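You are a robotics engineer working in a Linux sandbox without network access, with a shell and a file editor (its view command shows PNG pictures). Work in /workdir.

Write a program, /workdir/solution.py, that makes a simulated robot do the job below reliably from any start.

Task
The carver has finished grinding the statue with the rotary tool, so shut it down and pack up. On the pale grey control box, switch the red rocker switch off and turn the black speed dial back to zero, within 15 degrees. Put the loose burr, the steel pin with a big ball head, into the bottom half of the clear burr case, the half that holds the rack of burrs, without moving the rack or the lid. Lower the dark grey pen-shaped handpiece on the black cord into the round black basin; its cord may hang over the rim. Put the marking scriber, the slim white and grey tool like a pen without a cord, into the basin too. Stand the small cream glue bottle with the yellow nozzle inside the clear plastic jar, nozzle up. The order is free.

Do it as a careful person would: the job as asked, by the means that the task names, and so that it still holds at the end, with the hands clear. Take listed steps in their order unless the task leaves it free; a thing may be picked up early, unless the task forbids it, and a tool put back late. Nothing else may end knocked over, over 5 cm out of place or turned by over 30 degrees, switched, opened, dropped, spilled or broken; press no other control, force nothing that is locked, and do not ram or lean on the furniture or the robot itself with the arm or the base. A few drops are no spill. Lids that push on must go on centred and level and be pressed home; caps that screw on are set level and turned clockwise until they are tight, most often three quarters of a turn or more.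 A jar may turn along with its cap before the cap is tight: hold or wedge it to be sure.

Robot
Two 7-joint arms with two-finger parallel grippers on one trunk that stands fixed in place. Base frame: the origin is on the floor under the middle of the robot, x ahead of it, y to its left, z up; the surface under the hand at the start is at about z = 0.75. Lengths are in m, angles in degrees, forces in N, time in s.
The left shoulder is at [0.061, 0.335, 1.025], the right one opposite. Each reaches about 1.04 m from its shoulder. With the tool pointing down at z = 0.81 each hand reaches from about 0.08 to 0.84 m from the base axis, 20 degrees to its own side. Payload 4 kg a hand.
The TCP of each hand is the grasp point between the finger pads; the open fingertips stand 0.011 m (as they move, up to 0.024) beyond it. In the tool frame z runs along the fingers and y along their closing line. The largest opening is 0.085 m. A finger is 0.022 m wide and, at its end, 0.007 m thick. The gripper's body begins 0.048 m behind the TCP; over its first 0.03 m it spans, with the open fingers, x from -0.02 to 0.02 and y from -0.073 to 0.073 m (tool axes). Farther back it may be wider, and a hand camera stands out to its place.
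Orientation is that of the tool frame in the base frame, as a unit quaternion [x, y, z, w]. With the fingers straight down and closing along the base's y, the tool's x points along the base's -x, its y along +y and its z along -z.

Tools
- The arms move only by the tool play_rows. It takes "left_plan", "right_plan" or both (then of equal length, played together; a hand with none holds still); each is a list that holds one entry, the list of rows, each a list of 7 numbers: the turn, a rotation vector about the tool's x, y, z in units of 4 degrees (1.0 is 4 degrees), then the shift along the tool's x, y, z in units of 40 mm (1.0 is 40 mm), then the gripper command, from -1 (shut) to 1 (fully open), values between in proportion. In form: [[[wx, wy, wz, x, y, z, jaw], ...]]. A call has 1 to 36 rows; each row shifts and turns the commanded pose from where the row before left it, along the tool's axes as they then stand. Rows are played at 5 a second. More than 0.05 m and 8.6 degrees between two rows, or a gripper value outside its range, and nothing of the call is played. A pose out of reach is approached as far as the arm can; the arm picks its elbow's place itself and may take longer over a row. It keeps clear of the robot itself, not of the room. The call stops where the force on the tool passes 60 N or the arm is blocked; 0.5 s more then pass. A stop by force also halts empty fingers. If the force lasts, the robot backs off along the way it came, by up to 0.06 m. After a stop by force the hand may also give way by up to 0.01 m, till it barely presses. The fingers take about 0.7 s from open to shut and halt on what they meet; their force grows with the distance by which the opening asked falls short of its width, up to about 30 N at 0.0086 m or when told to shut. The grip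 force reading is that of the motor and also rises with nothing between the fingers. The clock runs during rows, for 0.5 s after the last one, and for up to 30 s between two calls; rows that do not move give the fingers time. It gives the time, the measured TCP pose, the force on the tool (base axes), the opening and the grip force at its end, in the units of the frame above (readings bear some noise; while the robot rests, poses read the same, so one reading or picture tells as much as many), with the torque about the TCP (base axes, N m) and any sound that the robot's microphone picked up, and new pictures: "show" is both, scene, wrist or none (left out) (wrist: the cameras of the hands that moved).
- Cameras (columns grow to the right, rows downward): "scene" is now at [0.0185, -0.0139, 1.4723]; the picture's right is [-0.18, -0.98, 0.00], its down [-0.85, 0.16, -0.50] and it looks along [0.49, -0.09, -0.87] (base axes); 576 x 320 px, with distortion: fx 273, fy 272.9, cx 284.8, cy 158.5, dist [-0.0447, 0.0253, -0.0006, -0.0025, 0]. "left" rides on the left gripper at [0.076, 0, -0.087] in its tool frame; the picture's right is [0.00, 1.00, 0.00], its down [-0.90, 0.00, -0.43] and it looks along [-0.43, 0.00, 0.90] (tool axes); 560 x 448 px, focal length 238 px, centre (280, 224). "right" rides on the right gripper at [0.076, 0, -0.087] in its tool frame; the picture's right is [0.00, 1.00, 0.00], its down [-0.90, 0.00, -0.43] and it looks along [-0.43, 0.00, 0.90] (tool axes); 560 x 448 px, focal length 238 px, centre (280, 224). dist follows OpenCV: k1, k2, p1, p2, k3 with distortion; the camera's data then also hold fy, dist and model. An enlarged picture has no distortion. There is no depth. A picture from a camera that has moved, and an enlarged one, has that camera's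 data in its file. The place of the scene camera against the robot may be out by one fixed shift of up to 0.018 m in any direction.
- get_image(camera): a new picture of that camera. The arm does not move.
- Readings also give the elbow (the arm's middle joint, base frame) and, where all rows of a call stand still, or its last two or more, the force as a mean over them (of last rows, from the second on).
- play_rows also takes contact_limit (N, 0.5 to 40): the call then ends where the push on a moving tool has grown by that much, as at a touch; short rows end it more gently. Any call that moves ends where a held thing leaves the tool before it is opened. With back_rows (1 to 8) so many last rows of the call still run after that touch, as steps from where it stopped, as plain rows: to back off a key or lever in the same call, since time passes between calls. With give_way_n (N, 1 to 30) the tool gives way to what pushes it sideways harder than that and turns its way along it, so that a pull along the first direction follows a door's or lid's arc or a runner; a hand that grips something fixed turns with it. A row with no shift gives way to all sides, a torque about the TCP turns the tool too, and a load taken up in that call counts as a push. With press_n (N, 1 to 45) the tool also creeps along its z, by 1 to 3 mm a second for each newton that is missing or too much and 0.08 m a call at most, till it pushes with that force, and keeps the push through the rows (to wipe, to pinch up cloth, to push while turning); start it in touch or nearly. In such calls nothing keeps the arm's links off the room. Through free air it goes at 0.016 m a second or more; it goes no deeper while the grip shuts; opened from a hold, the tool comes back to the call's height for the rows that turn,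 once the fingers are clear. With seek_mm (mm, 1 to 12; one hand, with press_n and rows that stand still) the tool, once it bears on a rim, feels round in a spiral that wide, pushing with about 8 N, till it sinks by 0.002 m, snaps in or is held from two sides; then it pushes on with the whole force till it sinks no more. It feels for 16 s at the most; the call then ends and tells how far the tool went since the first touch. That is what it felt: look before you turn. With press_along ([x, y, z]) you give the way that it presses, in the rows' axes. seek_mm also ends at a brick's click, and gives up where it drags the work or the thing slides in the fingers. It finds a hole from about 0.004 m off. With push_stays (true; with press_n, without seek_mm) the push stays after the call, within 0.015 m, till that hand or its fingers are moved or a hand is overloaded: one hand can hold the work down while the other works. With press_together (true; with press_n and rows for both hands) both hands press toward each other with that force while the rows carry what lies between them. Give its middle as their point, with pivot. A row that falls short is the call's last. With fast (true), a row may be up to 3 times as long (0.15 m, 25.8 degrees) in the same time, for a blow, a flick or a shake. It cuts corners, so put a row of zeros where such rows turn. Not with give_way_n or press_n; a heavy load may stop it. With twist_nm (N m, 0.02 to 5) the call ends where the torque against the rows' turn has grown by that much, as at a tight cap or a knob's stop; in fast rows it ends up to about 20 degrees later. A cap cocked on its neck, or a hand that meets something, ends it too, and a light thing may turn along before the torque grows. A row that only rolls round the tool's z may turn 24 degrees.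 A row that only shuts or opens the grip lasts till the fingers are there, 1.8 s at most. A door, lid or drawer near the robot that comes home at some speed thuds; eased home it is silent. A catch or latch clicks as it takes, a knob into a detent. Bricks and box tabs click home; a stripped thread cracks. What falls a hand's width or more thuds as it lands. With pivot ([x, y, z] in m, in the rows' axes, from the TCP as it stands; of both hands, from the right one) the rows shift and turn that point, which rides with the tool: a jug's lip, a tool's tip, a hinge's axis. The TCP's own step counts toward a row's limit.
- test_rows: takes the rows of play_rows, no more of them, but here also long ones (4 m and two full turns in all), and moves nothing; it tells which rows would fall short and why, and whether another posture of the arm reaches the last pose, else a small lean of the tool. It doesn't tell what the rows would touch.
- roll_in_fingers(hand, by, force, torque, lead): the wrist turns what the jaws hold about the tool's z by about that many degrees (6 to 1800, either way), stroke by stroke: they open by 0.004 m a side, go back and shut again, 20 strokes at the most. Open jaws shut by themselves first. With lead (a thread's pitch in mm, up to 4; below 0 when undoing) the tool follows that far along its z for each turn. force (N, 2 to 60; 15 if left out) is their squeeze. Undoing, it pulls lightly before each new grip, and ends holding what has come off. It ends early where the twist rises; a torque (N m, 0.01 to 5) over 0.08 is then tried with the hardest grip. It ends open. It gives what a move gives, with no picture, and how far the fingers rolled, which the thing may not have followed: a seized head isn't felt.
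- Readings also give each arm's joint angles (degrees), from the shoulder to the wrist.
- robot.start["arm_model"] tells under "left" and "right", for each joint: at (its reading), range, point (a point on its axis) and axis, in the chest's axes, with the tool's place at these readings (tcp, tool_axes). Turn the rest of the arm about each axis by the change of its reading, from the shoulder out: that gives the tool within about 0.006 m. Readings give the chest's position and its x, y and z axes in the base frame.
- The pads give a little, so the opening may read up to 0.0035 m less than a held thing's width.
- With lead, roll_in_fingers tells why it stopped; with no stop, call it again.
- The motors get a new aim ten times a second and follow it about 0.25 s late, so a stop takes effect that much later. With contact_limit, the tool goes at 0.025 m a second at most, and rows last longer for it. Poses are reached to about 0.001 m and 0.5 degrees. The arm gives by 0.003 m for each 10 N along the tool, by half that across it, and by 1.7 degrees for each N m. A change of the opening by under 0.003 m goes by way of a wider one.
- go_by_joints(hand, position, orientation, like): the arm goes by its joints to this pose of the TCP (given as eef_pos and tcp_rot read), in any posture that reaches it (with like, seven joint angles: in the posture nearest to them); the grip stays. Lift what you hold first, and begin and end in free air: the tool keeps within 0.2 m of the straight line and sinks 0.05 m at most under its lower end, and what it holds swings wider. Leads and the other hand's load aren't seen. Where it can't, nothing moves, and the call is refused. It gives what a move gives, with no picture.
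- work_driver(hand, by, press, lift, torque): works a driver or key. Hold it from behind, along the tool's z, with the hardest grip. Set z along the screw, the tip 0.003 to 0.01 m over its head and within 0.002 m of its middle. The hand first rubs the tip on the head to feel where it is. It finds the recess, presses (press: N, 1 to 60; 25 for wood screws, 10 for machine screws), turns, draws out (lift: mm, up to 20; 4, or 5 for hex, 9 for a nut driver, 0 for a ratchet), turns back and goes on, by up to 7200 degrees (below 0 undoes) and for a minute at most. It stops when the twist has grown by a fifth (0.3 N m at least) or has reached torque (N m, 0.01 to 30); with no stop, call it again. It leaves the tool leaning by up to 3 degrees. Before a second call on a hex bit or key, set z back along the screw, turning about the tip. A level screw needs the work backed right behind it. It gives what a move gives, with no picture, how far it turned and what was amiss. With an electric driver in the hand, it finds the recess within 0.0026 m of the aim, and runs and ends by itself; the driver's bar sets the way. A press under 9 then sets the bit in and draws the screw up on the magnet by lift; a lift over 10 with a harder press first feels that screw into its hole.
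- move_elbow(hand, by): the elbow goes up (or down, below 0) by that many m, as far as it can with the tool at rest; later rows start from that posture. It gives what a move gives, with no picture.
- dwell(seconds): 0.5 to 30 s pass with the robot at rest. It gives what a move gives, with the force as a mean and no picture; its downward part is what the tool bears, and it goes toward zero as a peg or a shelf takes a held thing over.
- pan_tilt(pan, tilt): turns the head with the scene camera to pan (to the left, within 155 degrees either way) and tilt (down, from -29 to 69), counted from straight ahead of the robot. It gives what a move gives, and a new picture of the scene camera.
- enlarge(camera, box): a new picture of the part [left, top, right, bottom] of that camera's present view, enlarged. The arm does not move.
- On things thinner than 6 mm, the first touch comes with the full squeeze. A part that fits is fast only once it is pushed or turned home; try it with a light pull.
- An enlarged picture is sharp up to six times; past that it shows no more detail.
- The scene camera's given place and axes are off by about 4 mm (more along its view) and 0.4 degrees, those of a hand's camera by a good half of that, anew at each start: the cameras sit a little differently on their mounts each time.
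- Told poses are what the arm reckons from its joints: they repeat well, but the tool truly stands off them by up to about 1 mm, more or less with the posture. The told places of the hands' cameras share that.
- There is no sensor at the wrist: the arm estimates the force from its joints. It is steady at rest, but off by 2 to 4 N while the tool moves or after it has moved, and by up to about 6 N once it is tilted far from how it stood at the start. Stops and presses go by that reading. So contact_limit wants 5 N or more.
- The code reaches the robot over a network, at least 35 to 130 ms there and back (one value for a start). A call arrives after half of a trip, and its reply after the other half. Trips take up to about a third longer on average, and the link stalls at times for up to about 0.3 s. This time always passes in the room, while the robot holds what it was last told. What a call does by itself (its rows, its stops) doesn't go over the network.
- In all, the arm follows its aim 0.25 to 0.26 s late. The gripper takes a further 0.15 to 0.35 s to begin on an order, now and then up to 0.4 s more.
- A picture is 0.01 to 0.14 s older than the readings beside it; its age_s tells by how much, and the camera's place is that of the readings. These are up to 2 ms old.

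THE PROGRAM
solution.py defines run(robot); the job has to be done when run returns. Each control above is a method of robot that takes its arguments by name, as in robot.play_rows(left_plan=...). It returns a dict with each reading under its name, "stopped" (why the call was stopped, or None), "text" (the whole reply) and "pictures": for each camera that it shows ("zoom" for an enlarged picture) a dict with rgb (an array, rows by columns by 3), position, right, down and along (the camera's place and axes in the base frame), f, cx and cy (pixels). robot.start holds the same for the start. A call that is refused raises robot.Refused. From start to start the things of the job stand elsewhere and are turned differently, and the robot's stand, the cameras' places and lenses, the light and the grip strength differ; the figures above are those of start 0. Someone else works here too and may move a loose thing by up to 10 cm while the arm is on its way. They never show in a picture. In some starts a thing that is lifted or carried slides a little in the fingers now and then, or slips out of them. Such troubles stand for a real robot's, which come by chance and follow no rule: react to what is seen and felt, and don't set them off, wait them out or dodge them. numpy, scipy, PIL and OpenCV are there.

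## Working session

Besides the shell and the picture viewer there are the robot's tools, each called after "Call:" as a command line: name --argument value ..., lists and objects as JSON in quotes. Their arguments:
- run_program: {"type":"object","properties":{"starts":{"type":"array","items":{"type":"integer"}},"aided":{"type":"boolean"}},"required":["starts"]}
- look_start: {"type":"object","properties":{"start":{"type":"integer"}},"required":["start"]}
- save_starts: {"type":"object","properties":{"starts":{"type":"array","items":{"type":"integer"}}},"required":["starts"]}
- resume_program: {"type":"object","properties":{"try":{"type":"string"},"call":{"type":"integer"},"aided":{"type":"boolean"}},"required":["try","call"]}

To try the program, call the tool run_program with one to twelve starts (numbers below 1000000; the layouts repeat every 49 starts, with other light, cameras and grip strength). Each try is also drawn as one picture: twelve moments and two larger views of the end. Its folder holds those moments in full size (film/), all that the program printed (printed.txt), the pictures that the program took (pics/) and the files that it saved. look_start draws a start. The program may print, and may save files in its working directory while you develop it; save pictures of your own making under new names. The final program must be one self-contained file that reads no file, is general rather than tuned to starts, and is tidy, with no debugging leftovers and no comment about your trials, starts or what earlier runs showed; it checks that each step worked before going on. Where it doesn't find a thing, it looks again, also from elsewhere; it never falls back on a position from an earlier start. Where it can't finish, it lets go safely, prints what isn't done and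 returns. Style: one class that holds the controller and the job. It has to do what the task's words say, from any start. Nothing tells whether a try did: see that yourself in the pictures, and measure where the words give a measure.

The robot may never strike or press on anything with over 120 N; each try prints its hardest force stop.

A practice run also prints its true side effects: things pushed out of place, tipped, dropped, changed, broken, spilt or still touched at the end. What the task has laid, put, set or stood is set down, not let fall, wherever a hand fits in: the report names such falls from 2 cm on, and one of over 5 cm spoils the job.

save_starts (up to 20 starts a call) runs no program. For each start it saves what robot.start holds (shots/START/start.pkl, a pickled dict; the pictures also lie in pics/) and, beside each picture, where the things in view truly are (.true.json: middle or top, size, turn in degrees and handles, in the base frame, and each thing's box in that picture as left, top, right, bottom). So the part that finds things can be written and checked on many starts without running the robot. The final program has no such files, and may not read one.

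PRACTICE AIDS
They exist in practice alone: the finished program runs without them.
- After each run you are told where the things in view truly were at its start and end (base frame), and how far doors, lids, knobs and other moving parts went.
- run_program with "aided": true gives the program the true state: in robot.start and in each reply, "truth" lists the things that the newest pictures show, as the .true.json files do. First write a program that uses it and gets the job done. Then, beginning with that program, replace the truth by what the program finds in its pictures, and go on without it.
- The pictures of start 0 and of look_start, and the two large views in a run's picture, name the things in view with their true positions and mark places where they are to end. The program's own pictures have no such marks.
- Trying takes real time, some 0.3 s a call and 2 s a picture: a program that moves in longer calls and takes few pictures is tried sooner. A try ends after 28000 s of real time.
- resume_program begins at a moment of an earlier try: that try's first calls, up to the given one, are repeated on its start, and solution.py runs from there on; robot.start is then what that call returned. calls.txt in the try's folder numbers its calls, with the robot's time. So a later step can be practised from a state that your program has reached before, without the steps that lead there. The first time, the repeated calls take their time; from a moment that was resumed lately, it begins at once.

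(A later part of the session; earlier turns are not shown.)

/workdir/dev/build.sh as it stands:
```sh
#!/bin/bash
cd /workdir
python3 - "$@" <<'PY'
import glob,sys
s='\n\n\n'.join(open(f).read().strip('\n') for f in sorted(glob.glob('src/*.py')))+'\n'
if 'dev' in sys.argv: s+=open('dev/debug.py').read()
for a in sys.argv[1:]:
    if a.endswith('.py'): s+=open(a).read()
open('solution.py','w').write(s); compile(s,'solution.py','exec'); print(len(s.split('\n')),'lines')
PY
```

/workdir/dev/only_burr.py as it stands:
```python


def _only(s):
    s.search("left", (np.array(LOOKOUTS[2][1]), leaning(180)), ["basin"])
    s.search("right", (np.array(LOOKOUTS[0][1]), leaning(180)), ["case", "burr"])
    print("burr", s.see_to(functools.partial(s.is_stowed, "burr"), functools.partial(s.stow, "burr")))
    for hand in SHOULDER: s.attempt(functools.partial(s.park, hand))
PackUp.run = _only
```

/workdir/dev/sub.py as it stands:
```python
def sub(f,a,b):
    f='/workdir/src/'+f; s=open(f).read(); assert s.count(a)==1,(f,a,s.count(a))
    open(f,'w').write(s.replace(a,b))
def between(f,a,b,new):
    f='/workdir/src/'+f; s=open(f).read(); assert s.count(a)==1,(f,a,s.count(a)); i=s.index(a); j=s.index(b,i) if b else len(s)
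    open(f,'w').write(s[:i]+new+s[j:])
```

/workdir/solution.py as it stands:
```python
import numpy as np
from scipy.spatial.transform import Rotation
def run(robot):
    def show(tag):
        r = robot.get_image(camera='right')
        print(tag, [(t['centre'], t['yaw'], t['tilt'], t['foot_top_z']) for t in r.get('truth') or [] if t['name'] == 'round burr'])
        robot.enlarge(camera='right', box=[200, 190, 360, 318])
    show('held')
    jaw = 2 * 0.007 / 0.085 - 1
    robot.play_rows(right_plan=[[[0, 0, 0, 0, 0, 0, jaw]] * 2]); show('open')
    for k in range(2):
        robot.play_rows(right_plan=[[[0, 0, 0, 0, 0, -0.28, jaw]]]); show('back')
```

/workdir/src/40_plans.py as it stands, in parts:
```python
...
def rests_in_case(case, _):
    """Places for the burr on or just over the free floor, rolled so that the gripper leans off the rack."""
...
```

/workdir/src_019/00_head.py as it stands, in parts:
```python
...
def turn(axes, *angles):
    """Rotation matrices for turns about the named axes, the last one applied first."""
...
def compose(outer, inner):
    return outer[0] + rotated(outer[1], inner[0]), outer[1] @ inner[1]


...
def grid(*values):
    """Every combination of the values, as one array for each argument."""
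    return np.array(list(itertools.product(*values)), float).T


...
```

```bash
cd /workdir/dev && python - <<'E'
from sub import *
between('40_plans.py','''def rests_in_case(case, _):''','''def rests_in_basin''','''def rests_in_case(case, _):
    """Places for the burr on or just over the free floor, best away from the wall on which it might land.

    It is rolled so that the gripper leans off the rack."""
    x, y, lift, roll, tilt, flip = grid(
        [0, -0.014, 0.014], np.arange(0.008, 0.027, 0.002), np.arange(1, 7) * 0.003,
        [0, 5, 10, 16, 25, 34, 42], [0, -10, 10, -17, 17, -23, 23, -29, 29], [0, 180])
    R = turn("xyz", -roll, tilt, flip)
    positions = np.stack([x, y, FLOOR + 0.0025 + lift], -1) - 0.0025 * R[:, :, 2]
    fits = 0.026 * np.abs(R[:, 2, 0]) < lift
    costs = 70 * lift + 8 * np.abs(x) + (np.maximum(y - 0.016, 0) / 0.007) ** 2 + (tilt / 30) ** 2 + (roll / 60) ** 2
    return *compose(case, (positions[fits], R[fits])), costs[fits]


''')
E
cd ..; dev/build.sh; OMP_NUM_THREADS=1 python dev/dry.py src > /tmp/dry.txt; grep -v "roll 16 tilt *-\?0 " /tmp/dry.txt | cut -c1-160
```

```text
1300 lines
 0 r case(0.30,-0.29,  -4) o0.014 rest [ 0 14 23] roll 42 tilt  0 rack: end  6.0 pick  48.8 in   7.8 out   7.0 walls 31.4  6.8  6.0 strain 0.1 cost 1.9
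 2 r case(0.34,-0.24,  84) o0.066 rest [-1 17 22] roll 15 tilt-17 rack: end  7.7 pick  79.2 in   7.5 out   7.5 walls 75.9  9.7  9.7 strain 0.1 cost 1.6
 9 r case(0.30,-0.19, 129) o0.066 rest [ 0 26 22] roll -0 tilt  0 rack: end  8.0 pick  89.4 in   7.9 out   7.9 walls 71.4  6.1  6.1 strain 1.0 cost 2.6
10 r case(0.34,-0.20, -44) o0.014 rest [ 0 19 22] roll 34 tilt -2 rack: end  6.7 pick  11.7 in   8.5 out   7.7 walls 10.7  8.6  8.6 strain 0.1 cost 1.9
11 r case(0.31,-0.20, 123) o0.066 rest [ 0 26 22] roll -0 tilt  0 rack: end  8.0 pick  73.5 in   7.9 out   7.9 walls 57.9  6.1  6.1 strain 1.0 cost 2.7
15 r case(0.25,-0.27,  27) o0.014 rest [ 0 14 23] roll 41 tilt-12 rack: end  5.5 pick  67.9 in   7.1 out   6.5 walls 51.4  6.3  5.5 strain 0.1 cost 1.9
16 r case(0.27,-0.22, 146) o0.066 rest [ 1 20 22] roll 10 tilt 17 rack: end  6.4 pick  17.4 in   6.2 out   6.2 walls 18.2  7.1  7.1 strain 0.3 cost 2.2
17 r case(0.26,-0.22,  99) o0.066 rest [-1 22 22] roll  5 tilt-23 rack: end  4.9 pick  96.2 in   4.7 out   4.7 walls 92.4  4.1  4.1 strain 0.1 cost 3.4
20 r case(0.34,-0.15, -30) o0.066 rest [ 0 18 10] roll 10 tilt  0 rack: end  6.9 pick 113.7 in   6.7 out   6.7 walls 116.8  7.1  7.1 strain 0.1 cost 0.5
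21 r case(0.27,-0.21, 108) o0.066 rest [-1 22 22] roll  5 tilt-23 rack: end  4.9 pick  56.5 in   4.7 out   4.7 walls 55.8  4.1  4.1 strain 0.2 cost 5.0
25 r case(0.27,-0.26,  26) o0.014 rest [ 0 14 23] roll 42 tilt -2 rack: end  6.9 pick  70.0 in   8.7 out   8.0 walls 56.3  7.8  7.8 strain 0.1 cost 1.8
26 r case(0.26,-0.17, 177) o0.066 rest [ 0 17 19] roll 16 tilt 10 rack: end  8.9 pick 124.2 in   8.8 out   8.8 walls 119.0  9.1  9.1 strain 0.2 cost 1.0
29 r case(0.27,-0.29, 162) o0.066 rest [ 0 14 20] roll 41 tilt 10 rack: end  6.3 pick  12.6 in   6.3 out   6.3 walls 14.4  9.5  8.8 strain 0.1 cost 1.4
30 r case(0.30,-0.21,  85) o0.066 rest [-1 17 22] roll 15 tilt-17 rack: end  7.7 pick  63.0 in   7.5 out   7.5 walls 60.5  9.7  9.7 strain 0.1 cost 1.6
31 r case(0.30,-0.27, 170) o0.066 rest [ 0 15 19] roll 25 tilt 10 rack: end  9.2 pick  35.9 in   9.2 out   9.2 walls 32.1  7.0 11.0 strain 0.1 cost 0.9
34 r case(0.39,-0.27, -30) o0.014 rest [ 0 21 22] roll 34 tilt -0 rack: end  8.1 pick  49.4 in   9.9 out   9.1 walls 35.8  6.9  6.9 strain 0.1 cost 2.1
37 r case(0.35,-0.30,  99) o0.066 rest [ 0 22 22] roll -0 tilt  0 rack: end  8.0 pick  13.2 in   7.9 out   7.9 walls 10.6  6.1  6.1 strain 0.9 cost 2.3
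38 r case(0.29,-0.23, 110) o0.066 rest [13 18 22] roll -0 tilt-17 rack: end  3.2 pick  32.9 in   3.0 out   3.0 walls 32.9  3.5  3.5 strain 0.1 cost 4.4
39 r case(0.32,-0.25, 105) o0.066 rest [ 0 22 22] roll -0 tilt  0 rack: end  8.0 pick  13.9 in   7.9 out   7.9 walls 13.5  6.1  6.1 strain 1.7 cost 2.4
40 r case(0.33,-0.22,  77) o0.066 rest [ 0 17 19] roll 16 tilt-10 rack: end  8.9 pick  88.0 in   8.8 out   8.8 walls 73.7  9.1  9.1 strain 0.1 cost 0.9
41 r case(0.41,-0.21, 129) o0.066 rest [ 0 17 19] roll 16 tilt 10 rack: end  8.9 pick 108.5 in   8.8 out   8.8 walls 103.4  9.1  9.1 strain 0.2 cost 1.1
45 r case(0.24,-0.19, 108) o0.066 rest [-1 22 22] roll  5 tilt-23 rack: end  4.9 pick  76.5 in   4.7 out   4.7 walls 77.3  4.1  4.1 strain 0.1 cost 3.4
46 r case(0.33,-0.16, 113) o0.066 rest [-1 17 22] roll 15 tilt-17 rack: end  7.7 pick 110.8 in   7.5 out   7.5 walls 103.7  9.7  9.7 strain 0.5 cost 2.0
```

```bash
cd /workdir && dev/build.sh dev dev/only_burr.py
```

```text
1374 lines
```

Call:
run_program --starts '[980,1029,1039,1044,1054,1063,1088,1093,1103,1112,1058,1066]'

```text
start 980: the program ran to its end; ended at 74 s after 36 calls; force stops 0; side effects: none; picture: runs/025_start980/film.png
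truly, at the start (base frame, m): power switch middle [0.739, -0.316, 0.842], turned to 14.0 degrees (shut -14.0, open 14.0); speed dial middle [0.799, -0.35, 0.853], turned to 150.0 degrees (shut 0.0, open 270.0); round burr middle [0.386, -0.39, 0.753], turned -90.0 degrees; burr case top [0.3, -0.291, 0.754], turned -4.0 degrees; rotary handpiece middle [0.676, 0.231, 0.763], turned 126.0 degrees; black rubber basin top [0.34, -0.01, 0.754], turned -90.0 degrees; marking scriber middle [0.506, 0.213, 0.759], turned 98.0 degrees; glue bottle middle [0.233, 0.228, 0.799], turned -176.0 degrees; plastic jar top [0.4, 0.27, 0.753], turned -90.0 degrees; ball burr middle [0.343, -0.303, 0.779], turned -4.0 degrees; needle burr middle [0.349, -0.303, 0.781], turned -4.0 degrees; flame burr middle [0.331, -0.302, 0.781], turned -4.0 degrees; drum burr middle [0.337, -0.304, 0.776], turned -4.0 degrees; drum burr middle [0.308, -0.3, 0.781], turned -4.0 degrees; ball burr middle [0.314, -0.302, 0.776], turned -4.0 degrees; handpiece rest middle [0.56, -0.35, 0.765], turned -90.0 degrees
truly, at the end (base frame, m): power switch middle [0.739, -0.316, 0.842], turned to 14.0 degrees (shut -14.0, open 14.0); speed dial middle [0.799, -0.35, 0.853], turned to 150.0 degrees (shut 0.0, open 270.0); round burr middle [0.292, -0.271, 0.757], turned 102.0 degrees; burr case top [0.3, -0.291, 0.754], turned -4.0 degrees; rotary handpiece middle [0.676, 0.231, 0.763], turned 126.0 degrees; black rubber basin top [0.34, -0.01, 0.754], turned -90.0 degrees; marking scriber middle [0.506, 0.213, 0.759], turned 98.0 degrees; glue bottle middle [0.233, 0.228, 0.799], turned -176.0 degrees; plastic jar top [0.4, 0.27, 0.753], turned -90.0 degrees; plastic jar middle [0.4, 0.27, 0.797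], turned -90.0 degrees; burr case lid middle [0.295, -0.368, 0.753], turned to 180.0 degrees (shut 0.0, open 180.0); large whetstone middle [0.58, -0.58, 0.764], turned -10.0 degrees; whetstone soaking trough middle [0.56, -0.675, 0.777], turned 0.0 degrees; ball burr middle [0.343, -0.303, 0.779], turned -4.0 degrees; flame burr middle [0.331, -0.302, 0.781], turned -4.0 degrees; needle burr middle [0.349, -0.303, 0.781], turned -4.0 degrees
truly, parts that move: power switch turns from -14 (shut) to 14 (open) degrees: 14 at the start, 14 to 14 on the way, 14 at the end; speed dial turns from 0 (shut) to 270 (open) degrees: 150 at the start, 150 to 150 on the way, 150 at the end; burr case lid turns from 0 (shut) to 180 (open) degrees: 180 at the start, 180 to 180 on the way, 180 at the end; burr rack turns from 0 (shut) to 75 (open) degrees: 72.1 at the start, 72.1 to 72.1 on the way, 72.1 at the end
burr True

start 1029: the program ran to its end; ended at 68 s after 33 calls; force stops 0; side effects: none; picture: runs/025_start1029/film.png
truly, at the start (base frame, m): power switch middle [0.739, -0.316, 0.842], turned to 14.0 degrees (shut -14.0, open 14.0); speed dial middle [0.799, -0.35, 0.853], turned to 150.0 degrees (shut 0.0, open 270.0); round burr middle [0.386, -0.39, 0.753], turned -90.0 degrees; burr case top [0.3, -0.291, 0.754], turned -4.0 degrees; rotary handpiece middle [0.676, 0.231, 0.763], turned 126.0 degrees; black rubber basin top [0.34, -0.01, 0.754], turned -90.0 degrees; marking scriber middle [0.506, 0.213, 0.759], turned 98.0 degrees; glue bottle middle [0.233, 0.228, 0.799], turned -176.0 degrees; ball burr middle [0.343, -0.303, 0.779], turned -4.0 degrees; needle burr middle [0.349, -0.303, 0.781], turned -4.0 degrees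; flame burr middle [0.331, -0.302, 0.781], turned -4.0 degrees; drum burr middle [0.337, -0.304, 0.776], turned -4.0 degrees; drum burr middle [0.308, -0.3, 0.781], turned -4.0 degrees; ball burr middle [0.314, -0.302, 0.776], turned -4.0 degrees; handpiece rest middle [0.56, -0.35, 0.765], turned -90.0 degrees; flame burr middle [0.302, -0.301, 0.777], turned -4.0 degrees
truly, at the end (base frame, m): power switch middle [0.739, -0.316, 0.842], turned to 14.0 degrees (shut -14.0, open 14.0); speed dial middle [0.799, -0.35, 0.853], turned to 150.0 degrees (shut 0.0, open 270.0); round burr middle [0.291, -0.275, 0.757], turned 140.0 degrees; burr case top [0.3, -0.291, 0.754], turned -4.0 degrees; rotary handpiece middle [0.676, 0.231, 0.763], turned 126.0 degrees; black rubber basin top [0.34, -0.01, 0.754], turned -90.0 degrees; marking scriber middle [0.506, 0.213, 0.759], turned 98.0 degrees; glue bottle middle [0.233, 0.228, 0.799], turned -176.0 degrees; plastic jar top [0.4, 0.27, 0.753], turned -90.0 degrees; plastic jar middle [0.4, 0.27, 0.797], turned -90.0 degrees; burr case lid middle [0.295, -0.368, 0.753], turned to 180.0 degrees (shut 0.0, open 180.0); large whetstone middle [0.58, -0.58, 0.764], turned -10.0 degrees; whetstone soaking trough middle [0.56, -0.675, 0.777], turned 0.0 degrees; ball burr middle [0.343, -0.303, 0.779], turned -4.0 degrees; flame burr middle [0.331, -0.302, 0.781], turned -4.0 degrees; needle burr middle [0.349, -0.303, 0.781], turned -4.0 degrees
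truly, parts that move: power switch turns from -14 (shut) to 14 (open) degrees: 14 at the start, 14 to 14 on the way, 14 at the end; speed dial turns from 0 (shut) to 270 (open) degrees: 150 at the start, 150 to 150 on the way, 150 at the end; burr case lid turns from 0 (shut) to 180 (open) degrees: 180 at the start, 180 to 180 on the way, 180 at the end; burr rack turns from 0 (shut) to 75 (open) degrees: 72.1 at the start, 72.1 to 72.1 on the way, 72.1 at the end
burr True

start 1039: the program ran to its end; ended at 78 s after 35 calls; force stops 0; side effects: none; picture: runs/025_start1039/film.png
truly, at the start (base frame, m): power switch middle [0.739, -0.216, 0.842], turned to 14.0 degrees (shut -14.0, open 14.0); speed dial middle [0.799, -0.25, 0.853], turned to 150.0 degrees (shut 0.0, open 270.0); round burr middle [0.386, -0.29, 0.753], turned -90.0 degrees; burr case top [0.341, -0.199, 0.754], turned -44.0 degrees; rotary handpiece middle [0.677, 0.331, 0.763], turned 126.0 degrees; black rubber basin top [0.34, 0.09, 0.754], turned -90.0 degrees; marking scriber middle [0.506, 0.313, 0.759], turned 98.0 degrees; glue bottle middle [0.225, 0.437, 0.799], turned -7.0 degrees; plastic jar top [0.4, 0.37, 0.753], turned -90.0 degrees; plastic jar middle [0.4, 0.37, 0.797], turned -90.0 degrees; whetstone soaking trough middle [0.56, -0.575, 0.777], turned 0.0 degrees; black rubber basin middle [0.34, 0.09, 0.786], turned -90.0 degrees; collet ring middle [0.676, 0.331, 0.763], turned to -0.0 degrees (shut 0.0, open 60.0); large whetstone middle [0.58, -0.48, 0.764], turned -10.0 degrees; rough prop block middle [0.689, 0.536, 0.772], turned -149.0 degrees
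truly, at the end (base frame, m): power switch middle [0.739, -0.216, 0.842], turned to 14.0 degrees (shut -14.0, open 14.0); speed dial middle [0.799, -0.25, 0.853], turned to 150.0 degrees (shut 0.0, open 270.0); round burr middle [0.356, -0.177, 0.757], turned -118.0 degrees; burr case top [0.341, -0.199, 0.754], turned -44.0 degrees; rotary handpiece middle [0.677, 0.331, 0.763], turned 126.0 degrees; black rubber basin top [0.34, 0.09, 0.754], turned -90.0 degrees; marking scriber middle [0.506, 0.313, 0.759], turned 98.0 degrees; glue bottle middle [0.225, 0.437, 0.799], turned -7.0 degrees; plastic jar top [0.4, 0.37, 0.753], turned -90.0 degrees; plastic jar middle [0.4, 0.37, 0.797], turned -90.0 degrees; whetstone soaking trough middle [0.56, -0.575, 0.777], turned 0.0 degrees; large whetstone middle [0.58, -0.48, 0.764], turned -10.0 degrees; needle burr middle [0.37, -0.24, 0.781], turned -44.0 degrees; ball burr middle [0.366, -0.236, 0.779], turned -44.0 degrees; drum burr middle [0.361, -0.233, 0.776], turned -44.0 degrees; flame burr middle [0.358, -0.228, 0.781], turned -44.0 degrees
truly, parts that move: power switch turns from -14 (shut) to 14 (open) degrees: 14 at the start, 14 to 14 on the way, 14 at the end; speed dial turns from 0 (shut) to 270 (open) degrees: 150 at the start, 150 to 150 on the way, 150 at the end; collet ring turns from 0 (shut) to 60 (open) degrees: -0 at the start, -0 to -0 on the way, -0 at the end; burr rack turns from 0 (shut) to 75 (open) degrees: 72.1 at the start, 72.1 to 72.1 on the way, 72.1 at the end; burr case lid turns from 0 (shut) to 180 (open) degrees: 180 at the start, 180 to 180 on the way, 180 at the end
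burr True

start 1044: the program ran to its end; ended at 74 s after 33 calls; force stops 0; side effects: none; picture: runs/025_start1044/film.png
truly, at the start (base frame, m): power switch middle [0.739, -0.266, 0.842], turned to 14.0 degrees (shut -14.0, open 14.0); speed dial middle [0.799, -0.3, 0.853], turned to 150.0 degrees (shut 0.0, open 270.0); round burr middle [0.386, -0.34, 0.753], turned -90.0 degrees; burr case top [0.25, -0.269, 0.754], turned 27.0 degrees; rotary handpiece middle [0.676, 0.281, 0.763], turned 126.0 degrees; black rubber basin top [0.34, 0.04, 0.754], turned -90.0 degrees; marking scriber middle [0.506, 0.263, 0.759], turned 98.0 degrees; glue bottle middle [0.299, 0.288, 0.799], turned -44.0 degrees; plastic jar top [0.4, 0.32, 0.753], turned -90.0 degrees; plastic jar middle [0.4, 0.32, 0.797], turned -90.0 degrees; black rubber basin middle [0.34, 0.04, 0.786], turned -90.0 degrees; whetstone soaking trough middle [0.56, -0.625, 0.777], turned 0.0 degrees; burr case lid middle [0.285, -0.338, 0.753], turned to 180.0 degrees (shut 0.0, open 180.0)
truly, at the end (base frame, m): power switch middle [0.739, -0.266, 0.842], turned to 14.0 degrees (shut -14.0, open 14.0); speed dial middle [0.799, -0.3, 0.853], turned to 150.0 degrees (shut 0.0, open 270.0); round burr middle [0.237, -0.245, 0.757], turned 124.0 degrees; burr case top [0.25, -0.269, 0.754], turned 27.0 degrees; rotary handpiece middle [0.676, 0.281, 0.763], turned 126.0 degrees; black rubber basin top [0.34, 0.04, 0.754], turned -90.0 degrees; marking scriber middle [0.506, 0.263, 0.759], turned 98.0 degrees; glue bottle middle [0.299, 0.288, 0.799], turned -44.0 degrees; plastic jar top [0.4, 0.32, 0.753], turned -90.0 degrees; plastic jar middle [0.4, 0.32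, 0.797], turned -90.0 degrees; whetstone soaking trough middle [0.56, -0.625, 0.777], turned 0.0 degrees; large whetstone middle [0.58, -0.53, 0.764], turned -10.0 degrees; burr case lid middle [0.285, -0.338, 0.753], turned to 180.0 degrees (shut 0.0, open 180.0); drum burr middle [0.21, -0.299, 0.781], turned 27.0 degrees; cone burr middle [0.226, -0.291, 0.781], turned 27.0 degrees; ball burr middle [0.216, -0.297, 0.778], turned 27.0 degrees
truly, parts that move: power switch turns from -14 (shut) to 14 (open) degrees: 14 at the start, 14 to 14 on the way, 14 at the end; speed dial turns from 0 (shut) to 270 (open) degrees: 150 at the start, 150 to 150 on the way, 150 at the end; burr case lid turns from 0 (shut) to 180 (open) degrees: 180 at the start, 180 to 180 on the way, 180 at the end; burr rack turns from 0 (shut) to 75 (open) degrees: 72.1 at the start, 72.1 to 72.1 on the way, 72.1 at the end
burr True

start 1054: the program ran to its end; ended at 77 s after 36 calls; force stops 0; side effects: none; picture: runs/025_start1054/film.png
truly, at the start (base frame, m): power switch middle [0.739, -0.266, 0.842], turned to 14.0 degrees (shut -14.0, open 14.0); speed dial middle [0.799, -0.3, 0.853], turned to 150.0 degrees (shut 0.0, open 270.0); round burr middle [0.386, -0.34, 0.753], turned -87.0 degrees; burr case top [0.27, -0.255, 0.754], turned 26.0 degrees; rotary handpiece middle [0.676, 0.281, 0.763], turned 126.0 degrees; black rubber basin top [0.34, 0.04, 0.754], turned -90.0 degrees; marking scriber middle [0.506, 0.263, 0.759], turned 98.0 degrees; glue bottle middle [0.265, 0.309, 0.799], turned 172.0 degrees; plastic jar top [0.4, 0.32, 0.753], turned -90.0 degrees; plastic jar middle [0.4, 0.32, 0.797], turned -90.0 degrees; whetstone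 soaking trough middle [0.56, -0.625, 0.777], turned 0.0 degrees; collet ring middle [0.676, 0.281, 0.763], turned to -0.0 degrees (shut 0.0, open 60.0); black rubber basin middle [0.34, 0.04, 0.786], turned -90.0 degrees; large whetstone middle [0.58, -0.53, 0.764], turned -10.0 degrees; small lead plug middle [0.755, 0.081, 0.753], turned 82.0 degrees; handpiece cord middle [0.609, -0.079, 0.753]
truly, at the end (base frame, m): power switch middle [0.739, -0.266, 0.842], turned to 14.0 degrees (shut -14.0, open 14.0); speed dial middle [0.799, -0.3, 0.853], turned to 150.0 degrees (shut 0.0, open 270.0); round burr middle [0.266, -0.261, 0.757], turned 78.0 degrees; burr case top [0.27, -0.255, 0.754], turned 26.0 degrees; rotary handpiece middle [0.676, 0.281, 0.763], turned 126.0 degrees; black rubber basin top [0.34, 0.04, 0.754], turned -90.0 degrees; marking scriber middle [0.506, 0.263, 0.759], turned 98.0 degrees; glue bottle middle [0.265, 0.309, 0.799], turned 172.0 degrees; plastic jar top [0.4, 0.32, 0.753], turned -90.0 degrees; plastic jar middle [0.4, 0.32, 0.797], turned -90.0 degrees; whetstone soaking trough middle [0.56, -0.625, 0.777], turned 0.0 degrees; large whetstone middle [0.58, -0.53, 0.764], turned -10.0 degrees; burr case lid middle [0.304, -0.325, 0.753], turned to 180.0 degrees (shut 0.0, open 180.0); drum burr middle [0.23, -0.284, 0.781], turned 26.0 degrees; cone burr middle [0.245, -0.277, 0.781], turned 26.0 degrees; ball burr middle [0.235, -0.283, 0.778], turned 26.0 degrees
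truly, parts that move: power switch turns from -14 (shut) to 14 (open) degrees: 14 at the start, 14 to 14 on the way, 14 at the end; speed dial turns from 0 (shut) to 270 (open) degrees: 150 at the start, 150 to 150 on the way, 150 at the end; collet ring turns from 0 (shut) to 60 (open) degrees: -0 at the start, -0 to -0 on the way, -0 at the end; burr case lid turns from 0 (shut) to 180 (open) degrees: 180 at the start, 180 to 180 on the way, 180 at the end; burr rack turns from 0 (shut) to 75 (open) degrees: 72.3 at the start, 72.3 to 72.3 on the way, 72.3 at the end
burr True

start 1063: the program ran to its end; ended at 67 s after 33 calls; force stops 0; side effects: none; picture: runs/025_start1063/film.png
truly, at the start (base frame, m): power switch middle [0.789, -0.316, 0.842], turned to 14.0 degrees (shut -14.0, open 14.0); speed dial middle [0.849, -0.35, 0.853], turned to 150.0 degrees (shut 0.0, open 270.0); round burr middle [0.436, -0.39, 0.753], turned -90.0 degrees; burr case top [0.393, -0.266, 0.754], turned -30.0 degrees; rotary handpiece middle [0.726, 0.231, 0.763], turned 126.0 degrees; black rubber basin top [0.39, -0.01, 0.754], turned -90.0 degrees; marking scriber middle [0.556, 0.213, 0.759], turned 98.0 degrees; glue bottle middle [0.314, 0.442, 0.799], turned -124.0 degrees; plastic jar top [0.45, 0.27, 0.753], turned -90.0 degrees; plastic jar middle [0.45, 0.27, 0.797], turned -90.0 degrees; black rubber basin middle [0.39, -0.01, 0.786], turned -90.0 degrees; burr case lid middle [0.354, -0.333, 0.753], turned to 180.0 degrees (shut 0.0, open 180.0); ball burr middle [0.426, -0.296, 0.779], turned -30.0 degrees; flame burr middle [0.416, -0.289, 0.781], turned -30.0 degrees; needle burr middle [0.431, -0.298, 0.781], turned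 -30.0 degrees; drum burr middle [0.42, -0.294, 0.776], turned -30.0 degrees
truly, at the end (base frame, m): speed dial middle [0.849, -0.35, 0.853], turned to 150.0 degrees (shut 0.0, open 270.0); round burr middle [0.402, -0.241, 0.757], turned -118.0 degrees; burr case top [0.393, -0.266, 0.754], turned -30.0 degrees; rotary handpiece middle [0.726, 0.231, 0.763], turned 126.0 degrees; black rubber basin top [0.39, -0.01, 0.754], turned -90.0 degrees; marking scriber middle [0.556, 0.213, 0.759], turned 98.0 degrees; glue bottle middle [0.314, 0.442, 0.799], turned -124.0 degrees; plastic jar top [0.45, 0.27, 0.753], turned -90.0 degrees; plastic jar middle [0.45, 0.27, 0.797], turned -90.0 degrees; burr case lid middle [0.354, -0.333, 0.753], turned to 180.0 degrees (shut 0.0, open 180.0); ball burr middle [0.426, -0.296, 0.779], turned -30.0 degrees; needle burr middle [0.431, -0.298, 0.781], turned -30.0 degrees; flame burr middle [0.416, -0.289, 0.781], turned -30.0 degrees; drum burr middle [0.42, -0.294, 0.776], turned -30.0 degrees; drum burr middle [0.396, -0.278, 0.781], turned -30.0 degrees; ball burr middle [0.4, -0.282, 0.776], turned -30.0 degrees
truly, parts that move: power switch turns from -14 (shut) to 14 (open) degrees: 14 at the start, 14 to 14 on the way, 14 at the end; speed dial turns from 0 (shut) to 270 (open) degrees: 150 at the start, 150 to 150 on the way, 150 at the end; burr case lid turns from 0 (shut) to 180 (open) degrees: 180 at the start, 180 to 180 on the way, 180 at the end; burr rack turns from 0 (shut) to 75 (open) degrees: 72.1 at the start, 72.1 to 72.1 on the way, 72.1 at the end
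burr True

start 1088: the program ran to its end; ended at 66 s after 33 calls; force stops 0; side effects: none; picture: runs/025_start1088/film.png
truly, at the start (base frame, m): power switch middle [0.739, -0.216, 0.842], turned to 14.0 degrees (shut -14.0, open 14.0); speed dial middle [0.799, -0.25, 0.853], turned to 150.0 degrees (shut 0.0, open 270.0); round burr middle [0.386, -0.29, 0.753], turned -90.0 degrees; burr case top [0.341, -0.199, 0.754], turned -44.0 degrees; rotary handpiece middle [0.677, 0.331, 0.763], turned 126.0 degrees; black rubber basin top [0.34, 0.09, 0.754], turned -90.0 degrees; marking scriber middle [0.506, 0.313, 0.759], turned 98.0 degrees; glue bottle middle [0.225, 0.437, 0.799], turned -7.0 degrees; plastic jar top [0.4, 0.37, 0.753], turned -90.0 degrees; plastic jar middle [0.4, 0.37, 0.797], turned -90.0 degrees; black rubber basin middle [0.34, 0.09, 0.786], turned -90.0 degrees; collet ring middle [0.676, 0.331, 0.763], turned to -0.0 degrees (shut 0.0, open 60.0); burr rack middle [0.331, -0.21, 0.765], turned to 72.1 degrees (shut 0.0, open 75.0); burr case middle [0.341, -0.199, 0.756], turned -44.0 degrees; handpiece rest middle [0.56, -0.25, 0.765], turned -90.0 degrees; burr case lid middle [0.287, -0.255, 0.753], turned to 180.0 degrees (shut 0.0, open 180.0)
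truly, at the end (base frame, m): power switch middle [0.739, -0.216, 0.842], turned to 14.0 degrees (shut -14.0, open 14.0); speed dial middle [0.799, -0.25, 0.853], turned to 150.0 degrees (shut 0.0, open 270.0); round burr middle [0.349, -0.177, 0.757], turned 60.0 degrees; burr case top [0.341, -0.199, 0.754], turned -44.0 degrees; rotary handpiece middle [0.677, 0.331, 0.763], turned 126.0 degrees; black rubber basin top [0.34, 0.09, 0.754], turned -90.0 degrees; marking scriber middle [0.506, 0.313, 0.759], turned 98.0 degrees; glue bottle middle [0.225, 0.437, 0.799], turned -7.0 degrees; plastic jar top [0.4, 0.37, 0.753], turned -90.0 degrees; plastic jar middle [0.4, 0.37, 0.797], turned -90.0 degrees; whetstone soaking trough middle [0.56, -0.575, 0.777], turned 0.0 degrees; large whetstone middle [0.58, -0.48, 0.764], turned -10.0 degrees; needle burr middle [0.37, -0.24, 0.781], turned -44.0 degrees; ball burr middle [0.366, -0.236, 0.779], turned -44.0 degrees; drum burr middle [0.361, -0.233, 0.776], turned -44.0 degrees; flame burr middle [0.358, -0.228, 0.781], turned -44.0 degrees
truly, parts that move: power switch turns from -14 (shut) to 14 (open) degrees: 14 at the start, 14 to 14 on the way, 14 at the end; speed dial turns from 0 (shut) to 270 (open) degrees: 150 at the start, 150 to 150 on the way, 150 at the end; collet ring turns from 0 (shut) to 60 (open) degrees: -0 at the start, -0 to -0 on the way, -0 at the end; burr rack turns from 0 (shut) to 75 (open) degrees: 72.1 at the start, 72.1 to 72.1 on the way, 72.1 at the end; burr case lid turns from 0 (shut) to 180 (open) degrees: 180 at the start, 180 to 180 on the way, 180 at the end
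burr True

start 1093: the program ran to its end; ended at 69 s after 33 calls; force stops 0; side effects: none; picture: runs/025_start1093/film.png
truly, at the start (base frame, m): power switch middle [0.739, -0.266, 0.842], turned to 14.0 degrees (shut -14.0, open 14.0); speed dial middle [0.799, -0.3, 0.853], turned to 150.0 degrees (shut 0.0, open 270.0); round burr middle [0.386, -0.34, 0.753], turned -90.0 degrees; burr case top [0.25, -0.269, 0.754], turned 27.0 degrees; rotary handpiece middle [0.676, 0.281, 0.763], turned 126.0 degrees; black rubber basin top [0.34, 0.04, 0.754], turned -90.0 degrees; marking scriber middle [0.506, 0.263, 0.759], turned 98.0 degrees; glue bottle middle [0.299, 0.288, 0.799], turned -44.0 degrees; plastic jar top [0.4, 0.32, 0.753], turned -90.0 degrees; plastic jar middle [0.4, 0.32, 0.797], turned -90.0 degrees; black rubber basin middle [0.34, 0.04, 0.786], turned -90.0 degrees; whetstone soaking trough middle [0.56, -0.625, 0.777], turned 0.0 degrees; burr case lid middle [0.285, -0.338, 0.753], turned to 180.0 degrees (shut 0.0, open 180.0); drum burr middle [0.21, -0.299, 0.781], turned 27.0 degrees; large whetstone middle [0.58, -0.53, 0.764], turned -10.0 degrees; ball burr middle [0.216, -0.297, 0.778], turned 27.0 degrees
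truly, at the end (base frame, m): power switch middle [0.739, -0.266, 0.842], turned to 14.0 degrees (shut -14.0, open 14.0); speed dial middle [0.799, -0.3, 0.853], turned to 150.0 degrees (shut 0.0, open 270.0); round burr middle [0.229, -0.27, 0.757], turned -60.0 degrees; burr case top [0.25, -0.269, 0.754], turned 27.0 degrees; rotary handpiece middle [0.676, 0.281, 0.763], turned 126.0 degrees; black rubber basin top [0.34, 0.04, 0.754], turned -90.0 degrees; marking scriber middle [0.506, 0.263, 0.759], turned 98.0 degrees; glue bottle middle [0.299, 0.288, 0.799], turned -44.0 degrees; plastic jar top [0.4, 0.32, 0.753], turned -90.0 degrees; plastic jar middle [0.4, 0.32, 0.797], turned -90.0 degrees; whetstone soaking trough middle [0.56, -0.625, 0.777], turned 0.0 degrees; large whetstone middle [0.58, -0.53, 0.764], turned -10.0 degrees; burr case lid middle [0.285, -0.338, 0.753], turned to 180.0 degrees (shut 0.0, open 180.0); drum burr middle [0.21, -0.299, 0.781], turned 27.0 degrees; cone burr middle [0.226, -0.291, 0.781], turned 27.0 degrees; ball burr middle [0.216, -0.297, 0.778], turned 27.0 degrees
truly, parts that move: power switch turns from -14 (shut) to 14 (open) degrees: 14 at the start, 14 to 14 on the way, 14 at the end; speed dial turns from 0 (shut) to 270 (open) degrees: 150 at the start, 150 to 150 on the way, 150 at the end; burr case lid turns from 0 (shut) to 180 (open) degrees: 180 at the start, 180 to 180 on the way, 180 at the end; burr rack turns from 0 (shut) to 75 (open) degrees: 72.1 at the start, 72.1 to 72.1 on the way, 72.1 at the end
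burr True

start 1103: the program ran to its end; ended at 179 s after 65 calls; force stops 0; side effects: none; picture: runs/025_start1103/film.png
truly, at the start (base frame, m): power switch middle [0.739, -0.266, 0.842], turned to 14.0 degrees (shut -14.0, open 14.0); speed dial middle [0.799, -0.3, 0.853], turned to 150.0 degrees (shut 0.0, open 270.0); round burr middle [0.386, -0.34, 0.753], turned -87.0 degrees; burr case top [0.27, -0.255, 0.754], turned 26.0 degrees; rotary handpiece middle [0.676, 0.281, 0.763], turned 126.0 degrees; black rubber basin top [0.34, 0.04, 0.754], turned -90.0 degrees; marking scriber middle [0.506, 0.263, 0.759], turned 98.0 degrees; glue bottle middle [0.265, 0.309, 0.799], turned 172.0 degrees; plastic jar top [0.4, 0.32, 0.753], turned -90.0 degrees; plastic jar middle [0.4, 0.32, 0.797], turned -90.0 degrees; black rubber basin middle [0.34, 0.04, 0.786], turned -90.0 degrees; whetstone soaking trough middle [0.56, -0.625, 0.777], turned 0.0 degrees; burr case lid middle [0.304, -0.325, 0.753], turned to 180.0 degrees (shut 0.0, open 180.0); large whetstone middle [0.58, -0.53, 0.764], turned -10.0 degrees; drum burr middle [0.23, -0.284, 0.781], turned 26.0 degrees; ball burr middle [0.235, -0.283, 0.778], turned 26.0 degrees
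truly, at the end (base frame, m): power switch middle [0.739, -0.266, 0.842], turned to 14.0 degrees (shut -14.0, open 14.0); speed dial middle [0.799, -0.3, 0.853], turned to 150.0 degrees (shut 0.0, open 270.0); round burr middle [0.386, -0.34, 0.753], turned -87.0 degrees; burr case top [0.27, -0.255, 0.754], turned 26.0 degrees; rotary handpiece middle [0.676, 0.281, 0.763], turned 126.0 degrees; black rubber basin top [0.34, 0.04, 0.754], turned -90.0 degrees; marking scriber middle [0.506, 0.263, 0.759], turned 98.0 degrees; glue bottle middle [0.265, 0.309, 0.799], turned 172.0 degrees; plastic jar top [0.4, 0.32, 0.753], turned -90.0 degrees; plastic jar middle [0.4, 0.32, 0.797], turned -90.0 degrees; whetstone soaking trough middle [0.56, -0.625, 0.777], turned 0.0 degrees; large whetstone middle [0.58, -0.53, 0.764], turned -10.0 degrees; burr case lid middle [0.304, -0.325, 0.753], turned to 180.0 degrees (shut 0.0, open 180.0); drum burr middle [0.23, -0.284, 0.781], turned 26.0 degrees; cone burr middle [0.245, -0.277, 0.781], turned 26.0 degrees; ball burr middle [0.235, -0.283, 0.778], turned 26.0 degrees
truly, parts that move: power switch turns from -14 (shut) to 14 (open) degrees: 14 at the start, 14 to 14 on the way, 14 at the end; speed dial turns from 0 (shut) to 270 (open) degrees: 150 at the start, 150 to 150 on the way, 150 at the end; burr case lid turns from 0 (shut) to 180 (open) degrees: 180 at the start, 180 to 180 on the way, 180 at the end; burr rack turns from 0 (shut) to 75 (open) degrees: 72.3 at the start, 72.3 to 72.3 on the way, 72.3 at the end; direction switch slides from 0 (shut) to 16 (open) mm: 0 at the start, 0 to 0 on the way, 0 at the end; collet ring turns from 0 (shut) to 60 (open) degrees: -0 at the start, -0 to -0 on the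 way, -0 at the end
Mishap: the burr can't be found.
Mishap: the burr can't be found.
burr False

start 1112: the program ran to its end; ended at 68 s after 33 calls; force stops 0; side effects: none; picture: runs/025_start1112/film.png
truly, at the start (base frame, m): power switch middle [0.789, -0.316, 0.842], turned to 14.0 degrees (shut -14.0, open 14.0); speed dial middle [0.849, -0.35, 0.853], turned to 150.0 degrees (shut 0.0, open 270.0); round burr middle [0.436, -0.39, 0.753], turned -90.0 degrees; burr case top [0.392, -0.266, 0.754], turned -30.0 degrees; rotary handpiece middle [0.726, 0.231, 0.763], turned 126.0 degrees; black rubber basin top [0.39, -0.01, 0.754], turned -90.0 degrees; marking scriber middle [0.556, 0.213, 0.759], turned 98.0 degrees; glue bottle middle [0.314, 0.442, 0.799], turned -124.0 degrees; plastic jar top [0.45, 0.27, 0.753], turned -90.0 degrees; plastic jar middle [0.45, 0.27, 0.797], turned -90.0 degrees; black rubber basin middle [0.39, -0.01, 0.786], turned -90.0 degrees; collet ring middle [0.726, 0.231, 0.763], turned to -0.0 degrees (shut 0.0, open 60.0); burr case lid middle [0.354, -0.333, 0.753], turned to 180.0 degrees (shut 0.0, open 180.0)
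truly, at the end (base frame, m): speed dial middle [0.849, -0.35, 0.853], turned to 150.0 degrees (shut 0.0, open 270.0); round burr middle [0.395, -0.239, 0.757], turned -104.0 degrees; burr case top [0.392, -0.266, 0.754], turned -30.0 degrees; rotary handpiece middle [0.726, 0.231, 0.763], turned 126.0 degrees; black rubber basin top [0.39, -0.01, 0.754], turned -90.0 degrees; marking scriber middle [0.556, 0.213, 0.759], turned 98.0 degrees; glue bottle middle [0.314, 0.442, 0.799], turned -124.0 degrees; plastic jar top [0.45, 0.27, 0.753], turned -90.0 degrees; plastic jar middle [0.45, 0.27, 0.797], turned -90.0 degrees; burr case lid middle [0.354, -0.333, 0.753], turned to 180.0 degrees (shut 0.0, open 180.0); ball burr middle [0.426, -0.296, 0.779], turned -30.0 degrees; needle burr middle [0.431, -0.298, 0.781], turned -30.0 degrees; flame burr middle [0.416, -0.289, 0.781], turned -30.0 degrees; drum burr middle [0.42, -0.294, 0.776], turned -30.0 degrees; drum burr middle [0.396, -0.278, 0.781], turned -30.0 degrees; ball burr middle [0.4, -0.282, 0.776], turned -30.0 degrees
truly, parts that move: power switch turns from -14 (shut) to 14 (open) degrees: 14 at the start, 14 to 14 on the way, 14 at the end; speed dial turns from 0 (shut) to 270 (open) degrees: 150 at the start, 150 to 150 on the way, 150 at the end; collet ring turns from 0 (shut) to 60 (open) degrees: -0 at the start, -0 to -0 on the way, -0 at the end; burr case lid turns from 0 (shut) to 180 (open) degrees: 180 at the start, 180 to 180 on the way, 180 at the end; burr rack turns from 0 (shut) to 75 (open) degrees: 72.1 at the start, 72.1 to 72.1 on the way, 72.1 at the end
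burr True

start 1058: the program ran to its end; ended at 84 s after 38 calls; force stops 0; side effects: none; picture: runs/025_start1058/film.png
truly, at the start (base frame, m): power switch middle [0.739, -0.266, 0.842], turned to 14.0 degrees (shut -14.0, open 14.0); speed dial middle [0.799, -0.3, 0.853], turned to 150.0 degrees (shut 0.0, open 270.0); round burr middle [0.386, -0.34, 0.753], turned -90.0 degrees; burr case top [0.268, -0.29, 0.754], turned 162.0 degrees; rotary handpiece middle [0.676, 0.281, 0.763], turned 126.0 degrees; black rubber basin top [0.34, 0.04, 0.754], turned -90.0 degrees; marking scriber middle [0.506, 0.263, 0.759], turned 98.0 degrees; glue bottle middle [0.26, 0.465, 0.799], turned 43.0 degrees; plastic jar top [0.4, 0.32, 0.753], turned -90.0 degrees; plastic jar middle [0.4, 0.32, 0.797], turned -90.0 degrees; black rubber basin middle [0.34, 0.04, 0.786], turned -90.0 degrees; collet ring middle [0.676, 0.281, 0.763], turned to -0.0 degrees (shut 0.0, open 60.0); whetstone soaking trough middle [0.56, -0.625, 0.777], turned 0.0 degrees
truly, at the end (base frame, m): speed dial middle [0.799, -0.3, 0.853], turned to 150.0 degrees (shut 0.0, open 270.0); round burr middle [0.256, -0.317, 0.757], turned 69.0 degrees; burr case top [0.268, -0.29, 0.754], turned 162.0 degrees; rotary handpiece middle [0.676, 0.281, 0.763], turned 126.0 degrees; black rubber basin top [0.34, 0.04, 0.754], turned -90.0 degrees; marking scriber middle [0.506, 0.263, 0.759], turned 98.0 degrees; glue bottle middle [0.26, 0.465, 0.799], turned 43.0 degrees; plastic jar top [0.4, 0.32, 0.753], turned -90.0 degrees; plastic jar middle [0.4, 0.32, 0.797], turned -90.0 degrees; whetstone soaking trough middle [0.56, -0.625, 0.777], turned 0.0 degrees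; large whetstone middle [0.58, -0.53, 0.764], turned -10.0 degrees; drum burr middle [0.317, -0.297, 0.781], turned 162.0 degrees; ball burr middle [0.312, -0.294, 0.778], turned 162.0 degrees; cone burr middle [0.301, -0.292, 0.781], turned 162.0 degrees; needle burr middle [0.306, -0.292, 0.778], turned 162.0 degrees; flame burr middle [0.295, -0.289, 0.777], turned 162.0 degrees
truly, parts that move: power switch turns from -14 (shut) to 14 (open) degrees: 14 at the start, 14 to 14 on the way, 14 at the end; speed dial turns from 0 (shut) to 270 (open) degrees: 150 at the start, 150 to 150 on the way, 150 at the end; collet ring turns from 0 (shut) to 60 (open) degrees: -0 at the start, -0 to -0 on the way, -0 at the end; burr rack turns from 0 (shut) to 75 (open) degrees: 72.1 at the start, 72.1 to 72.1 on the way, 72.1 at the end; burr case lid turns from 0 (shut) to 180 (open) degrees: 180 at the start, 180 to 180 on the way, 180 at the end
burr True

start 1066: the program ran to its end; ended at 77 s after 35 calls; force stops 0; side effects: none; picture: runs/025_start1066/film.png
truly, at the start (base frame, m): power switch middle [0.739, -0.316, 0.842], turned to 14.0 degrees (shut -14.0, open 14.0); speed dial middle [0.799, -0.35, 0.853], turned to 150.0 degrees (shut 0.0, open 270.0); round burr middle [0.386, -0.39, 0.753], turned -90.0 degrees; burr case top [0.346, -0.302, 0.754], turned 99.0 degrees; rotary handpiece middle [0.676, 0.231, 0.763], turned 126.0 degrees; black rubber basin top [0.34, -0.01, 0.754], turned -90.0 degrees; marking scriber middle [0.506, 0.213, 0.759], turned 98.0 degrees; glue bottle middle [0.275, 0.322, 0.799], turned -131.0 degrees; plastic jar top [0.4, 0.27, 0.753], turned -90.0 degrees; plastic jar middle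 [0.4, 0.27, 0.797], turned -90.0 degrees; black rubber basin middle [0.34, -0.01, 0.786], turned -90.0 degrees; collet ring middle [0.676, 0.231, 0.763], turned to -0.0 degrees (shut 0.0, open 60.0)
truly, at the end (base frame, m): power switch middle [0.739, -0.316, 0.842], turned to 14.0 degrees (shut -14.0, open 14.0); speed dial middle [0.799, -0.35, 0.853], turned to 150.0 degrees (shut 0.0, open 270.0); round burr middle [0.335, -0.318, 0.757], turned -2.0 degrees; burr case top [0.346, -0.302, 0.754], turned 99.0 degrees; rotary handpiece middle [0.676, 0.231, 0.763], turned 126.0 degrees; black rubber basin top [0.34, -0.01, 0.754], turned -90.0 degrees; marking scriber middle [0.506, 0.213, 0.759], turned 98.0 degrees; glue bottle middle [0.275, 0.322, 0.799], turned -131.0 degrees; plastic jar top [0.4, 0.27, 0.753], turned -90.0 degrees; drum burr middle [0.362, -0.35, 0.781], turned 99.0 degrees; ball burr middle [0.362, -0.344, 0.778], turned 99.0 degrees; plastic jar middle [0.4, 0.27, 0.797], turned -90.0 degrees; cone burr middle [0.359, -0.332, 0.781], turned 99.0 degrees; needle burr middle [0.361, -0.338, 0.778], turned 99.0 degrees; flame burr middle [0.36, -0.326, 0.777], turned 99.0 degrees; drum burr middle [0.359, -0.321, 0.777], turned 99.0 degrees
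truly, parts that move: power switch turns from -14 (shut) to 14 (open) degrees: 14 at the start, 14 to 14 on the way, 14 at the end; speed dial turns from 0 (shut) to 270 (open) degrees: 150 at the start, 150 to 150 on the way, 150 at the end; collet ring turns from 0 (shut) to 60 (open) degrees: -0 at the start, -0 to -0 on the way, -0 at the end; burr rack turns from 0 (shut) to 75 (open) degrees: 72.1 at the start, 72.1 to 72.1 on the way, 72.1 at the end; burr case lid turns from 0 (shut) to 180 (open) degrees: 180 at the start, 180 to 180 on the way, 180 at the end
burr True
```

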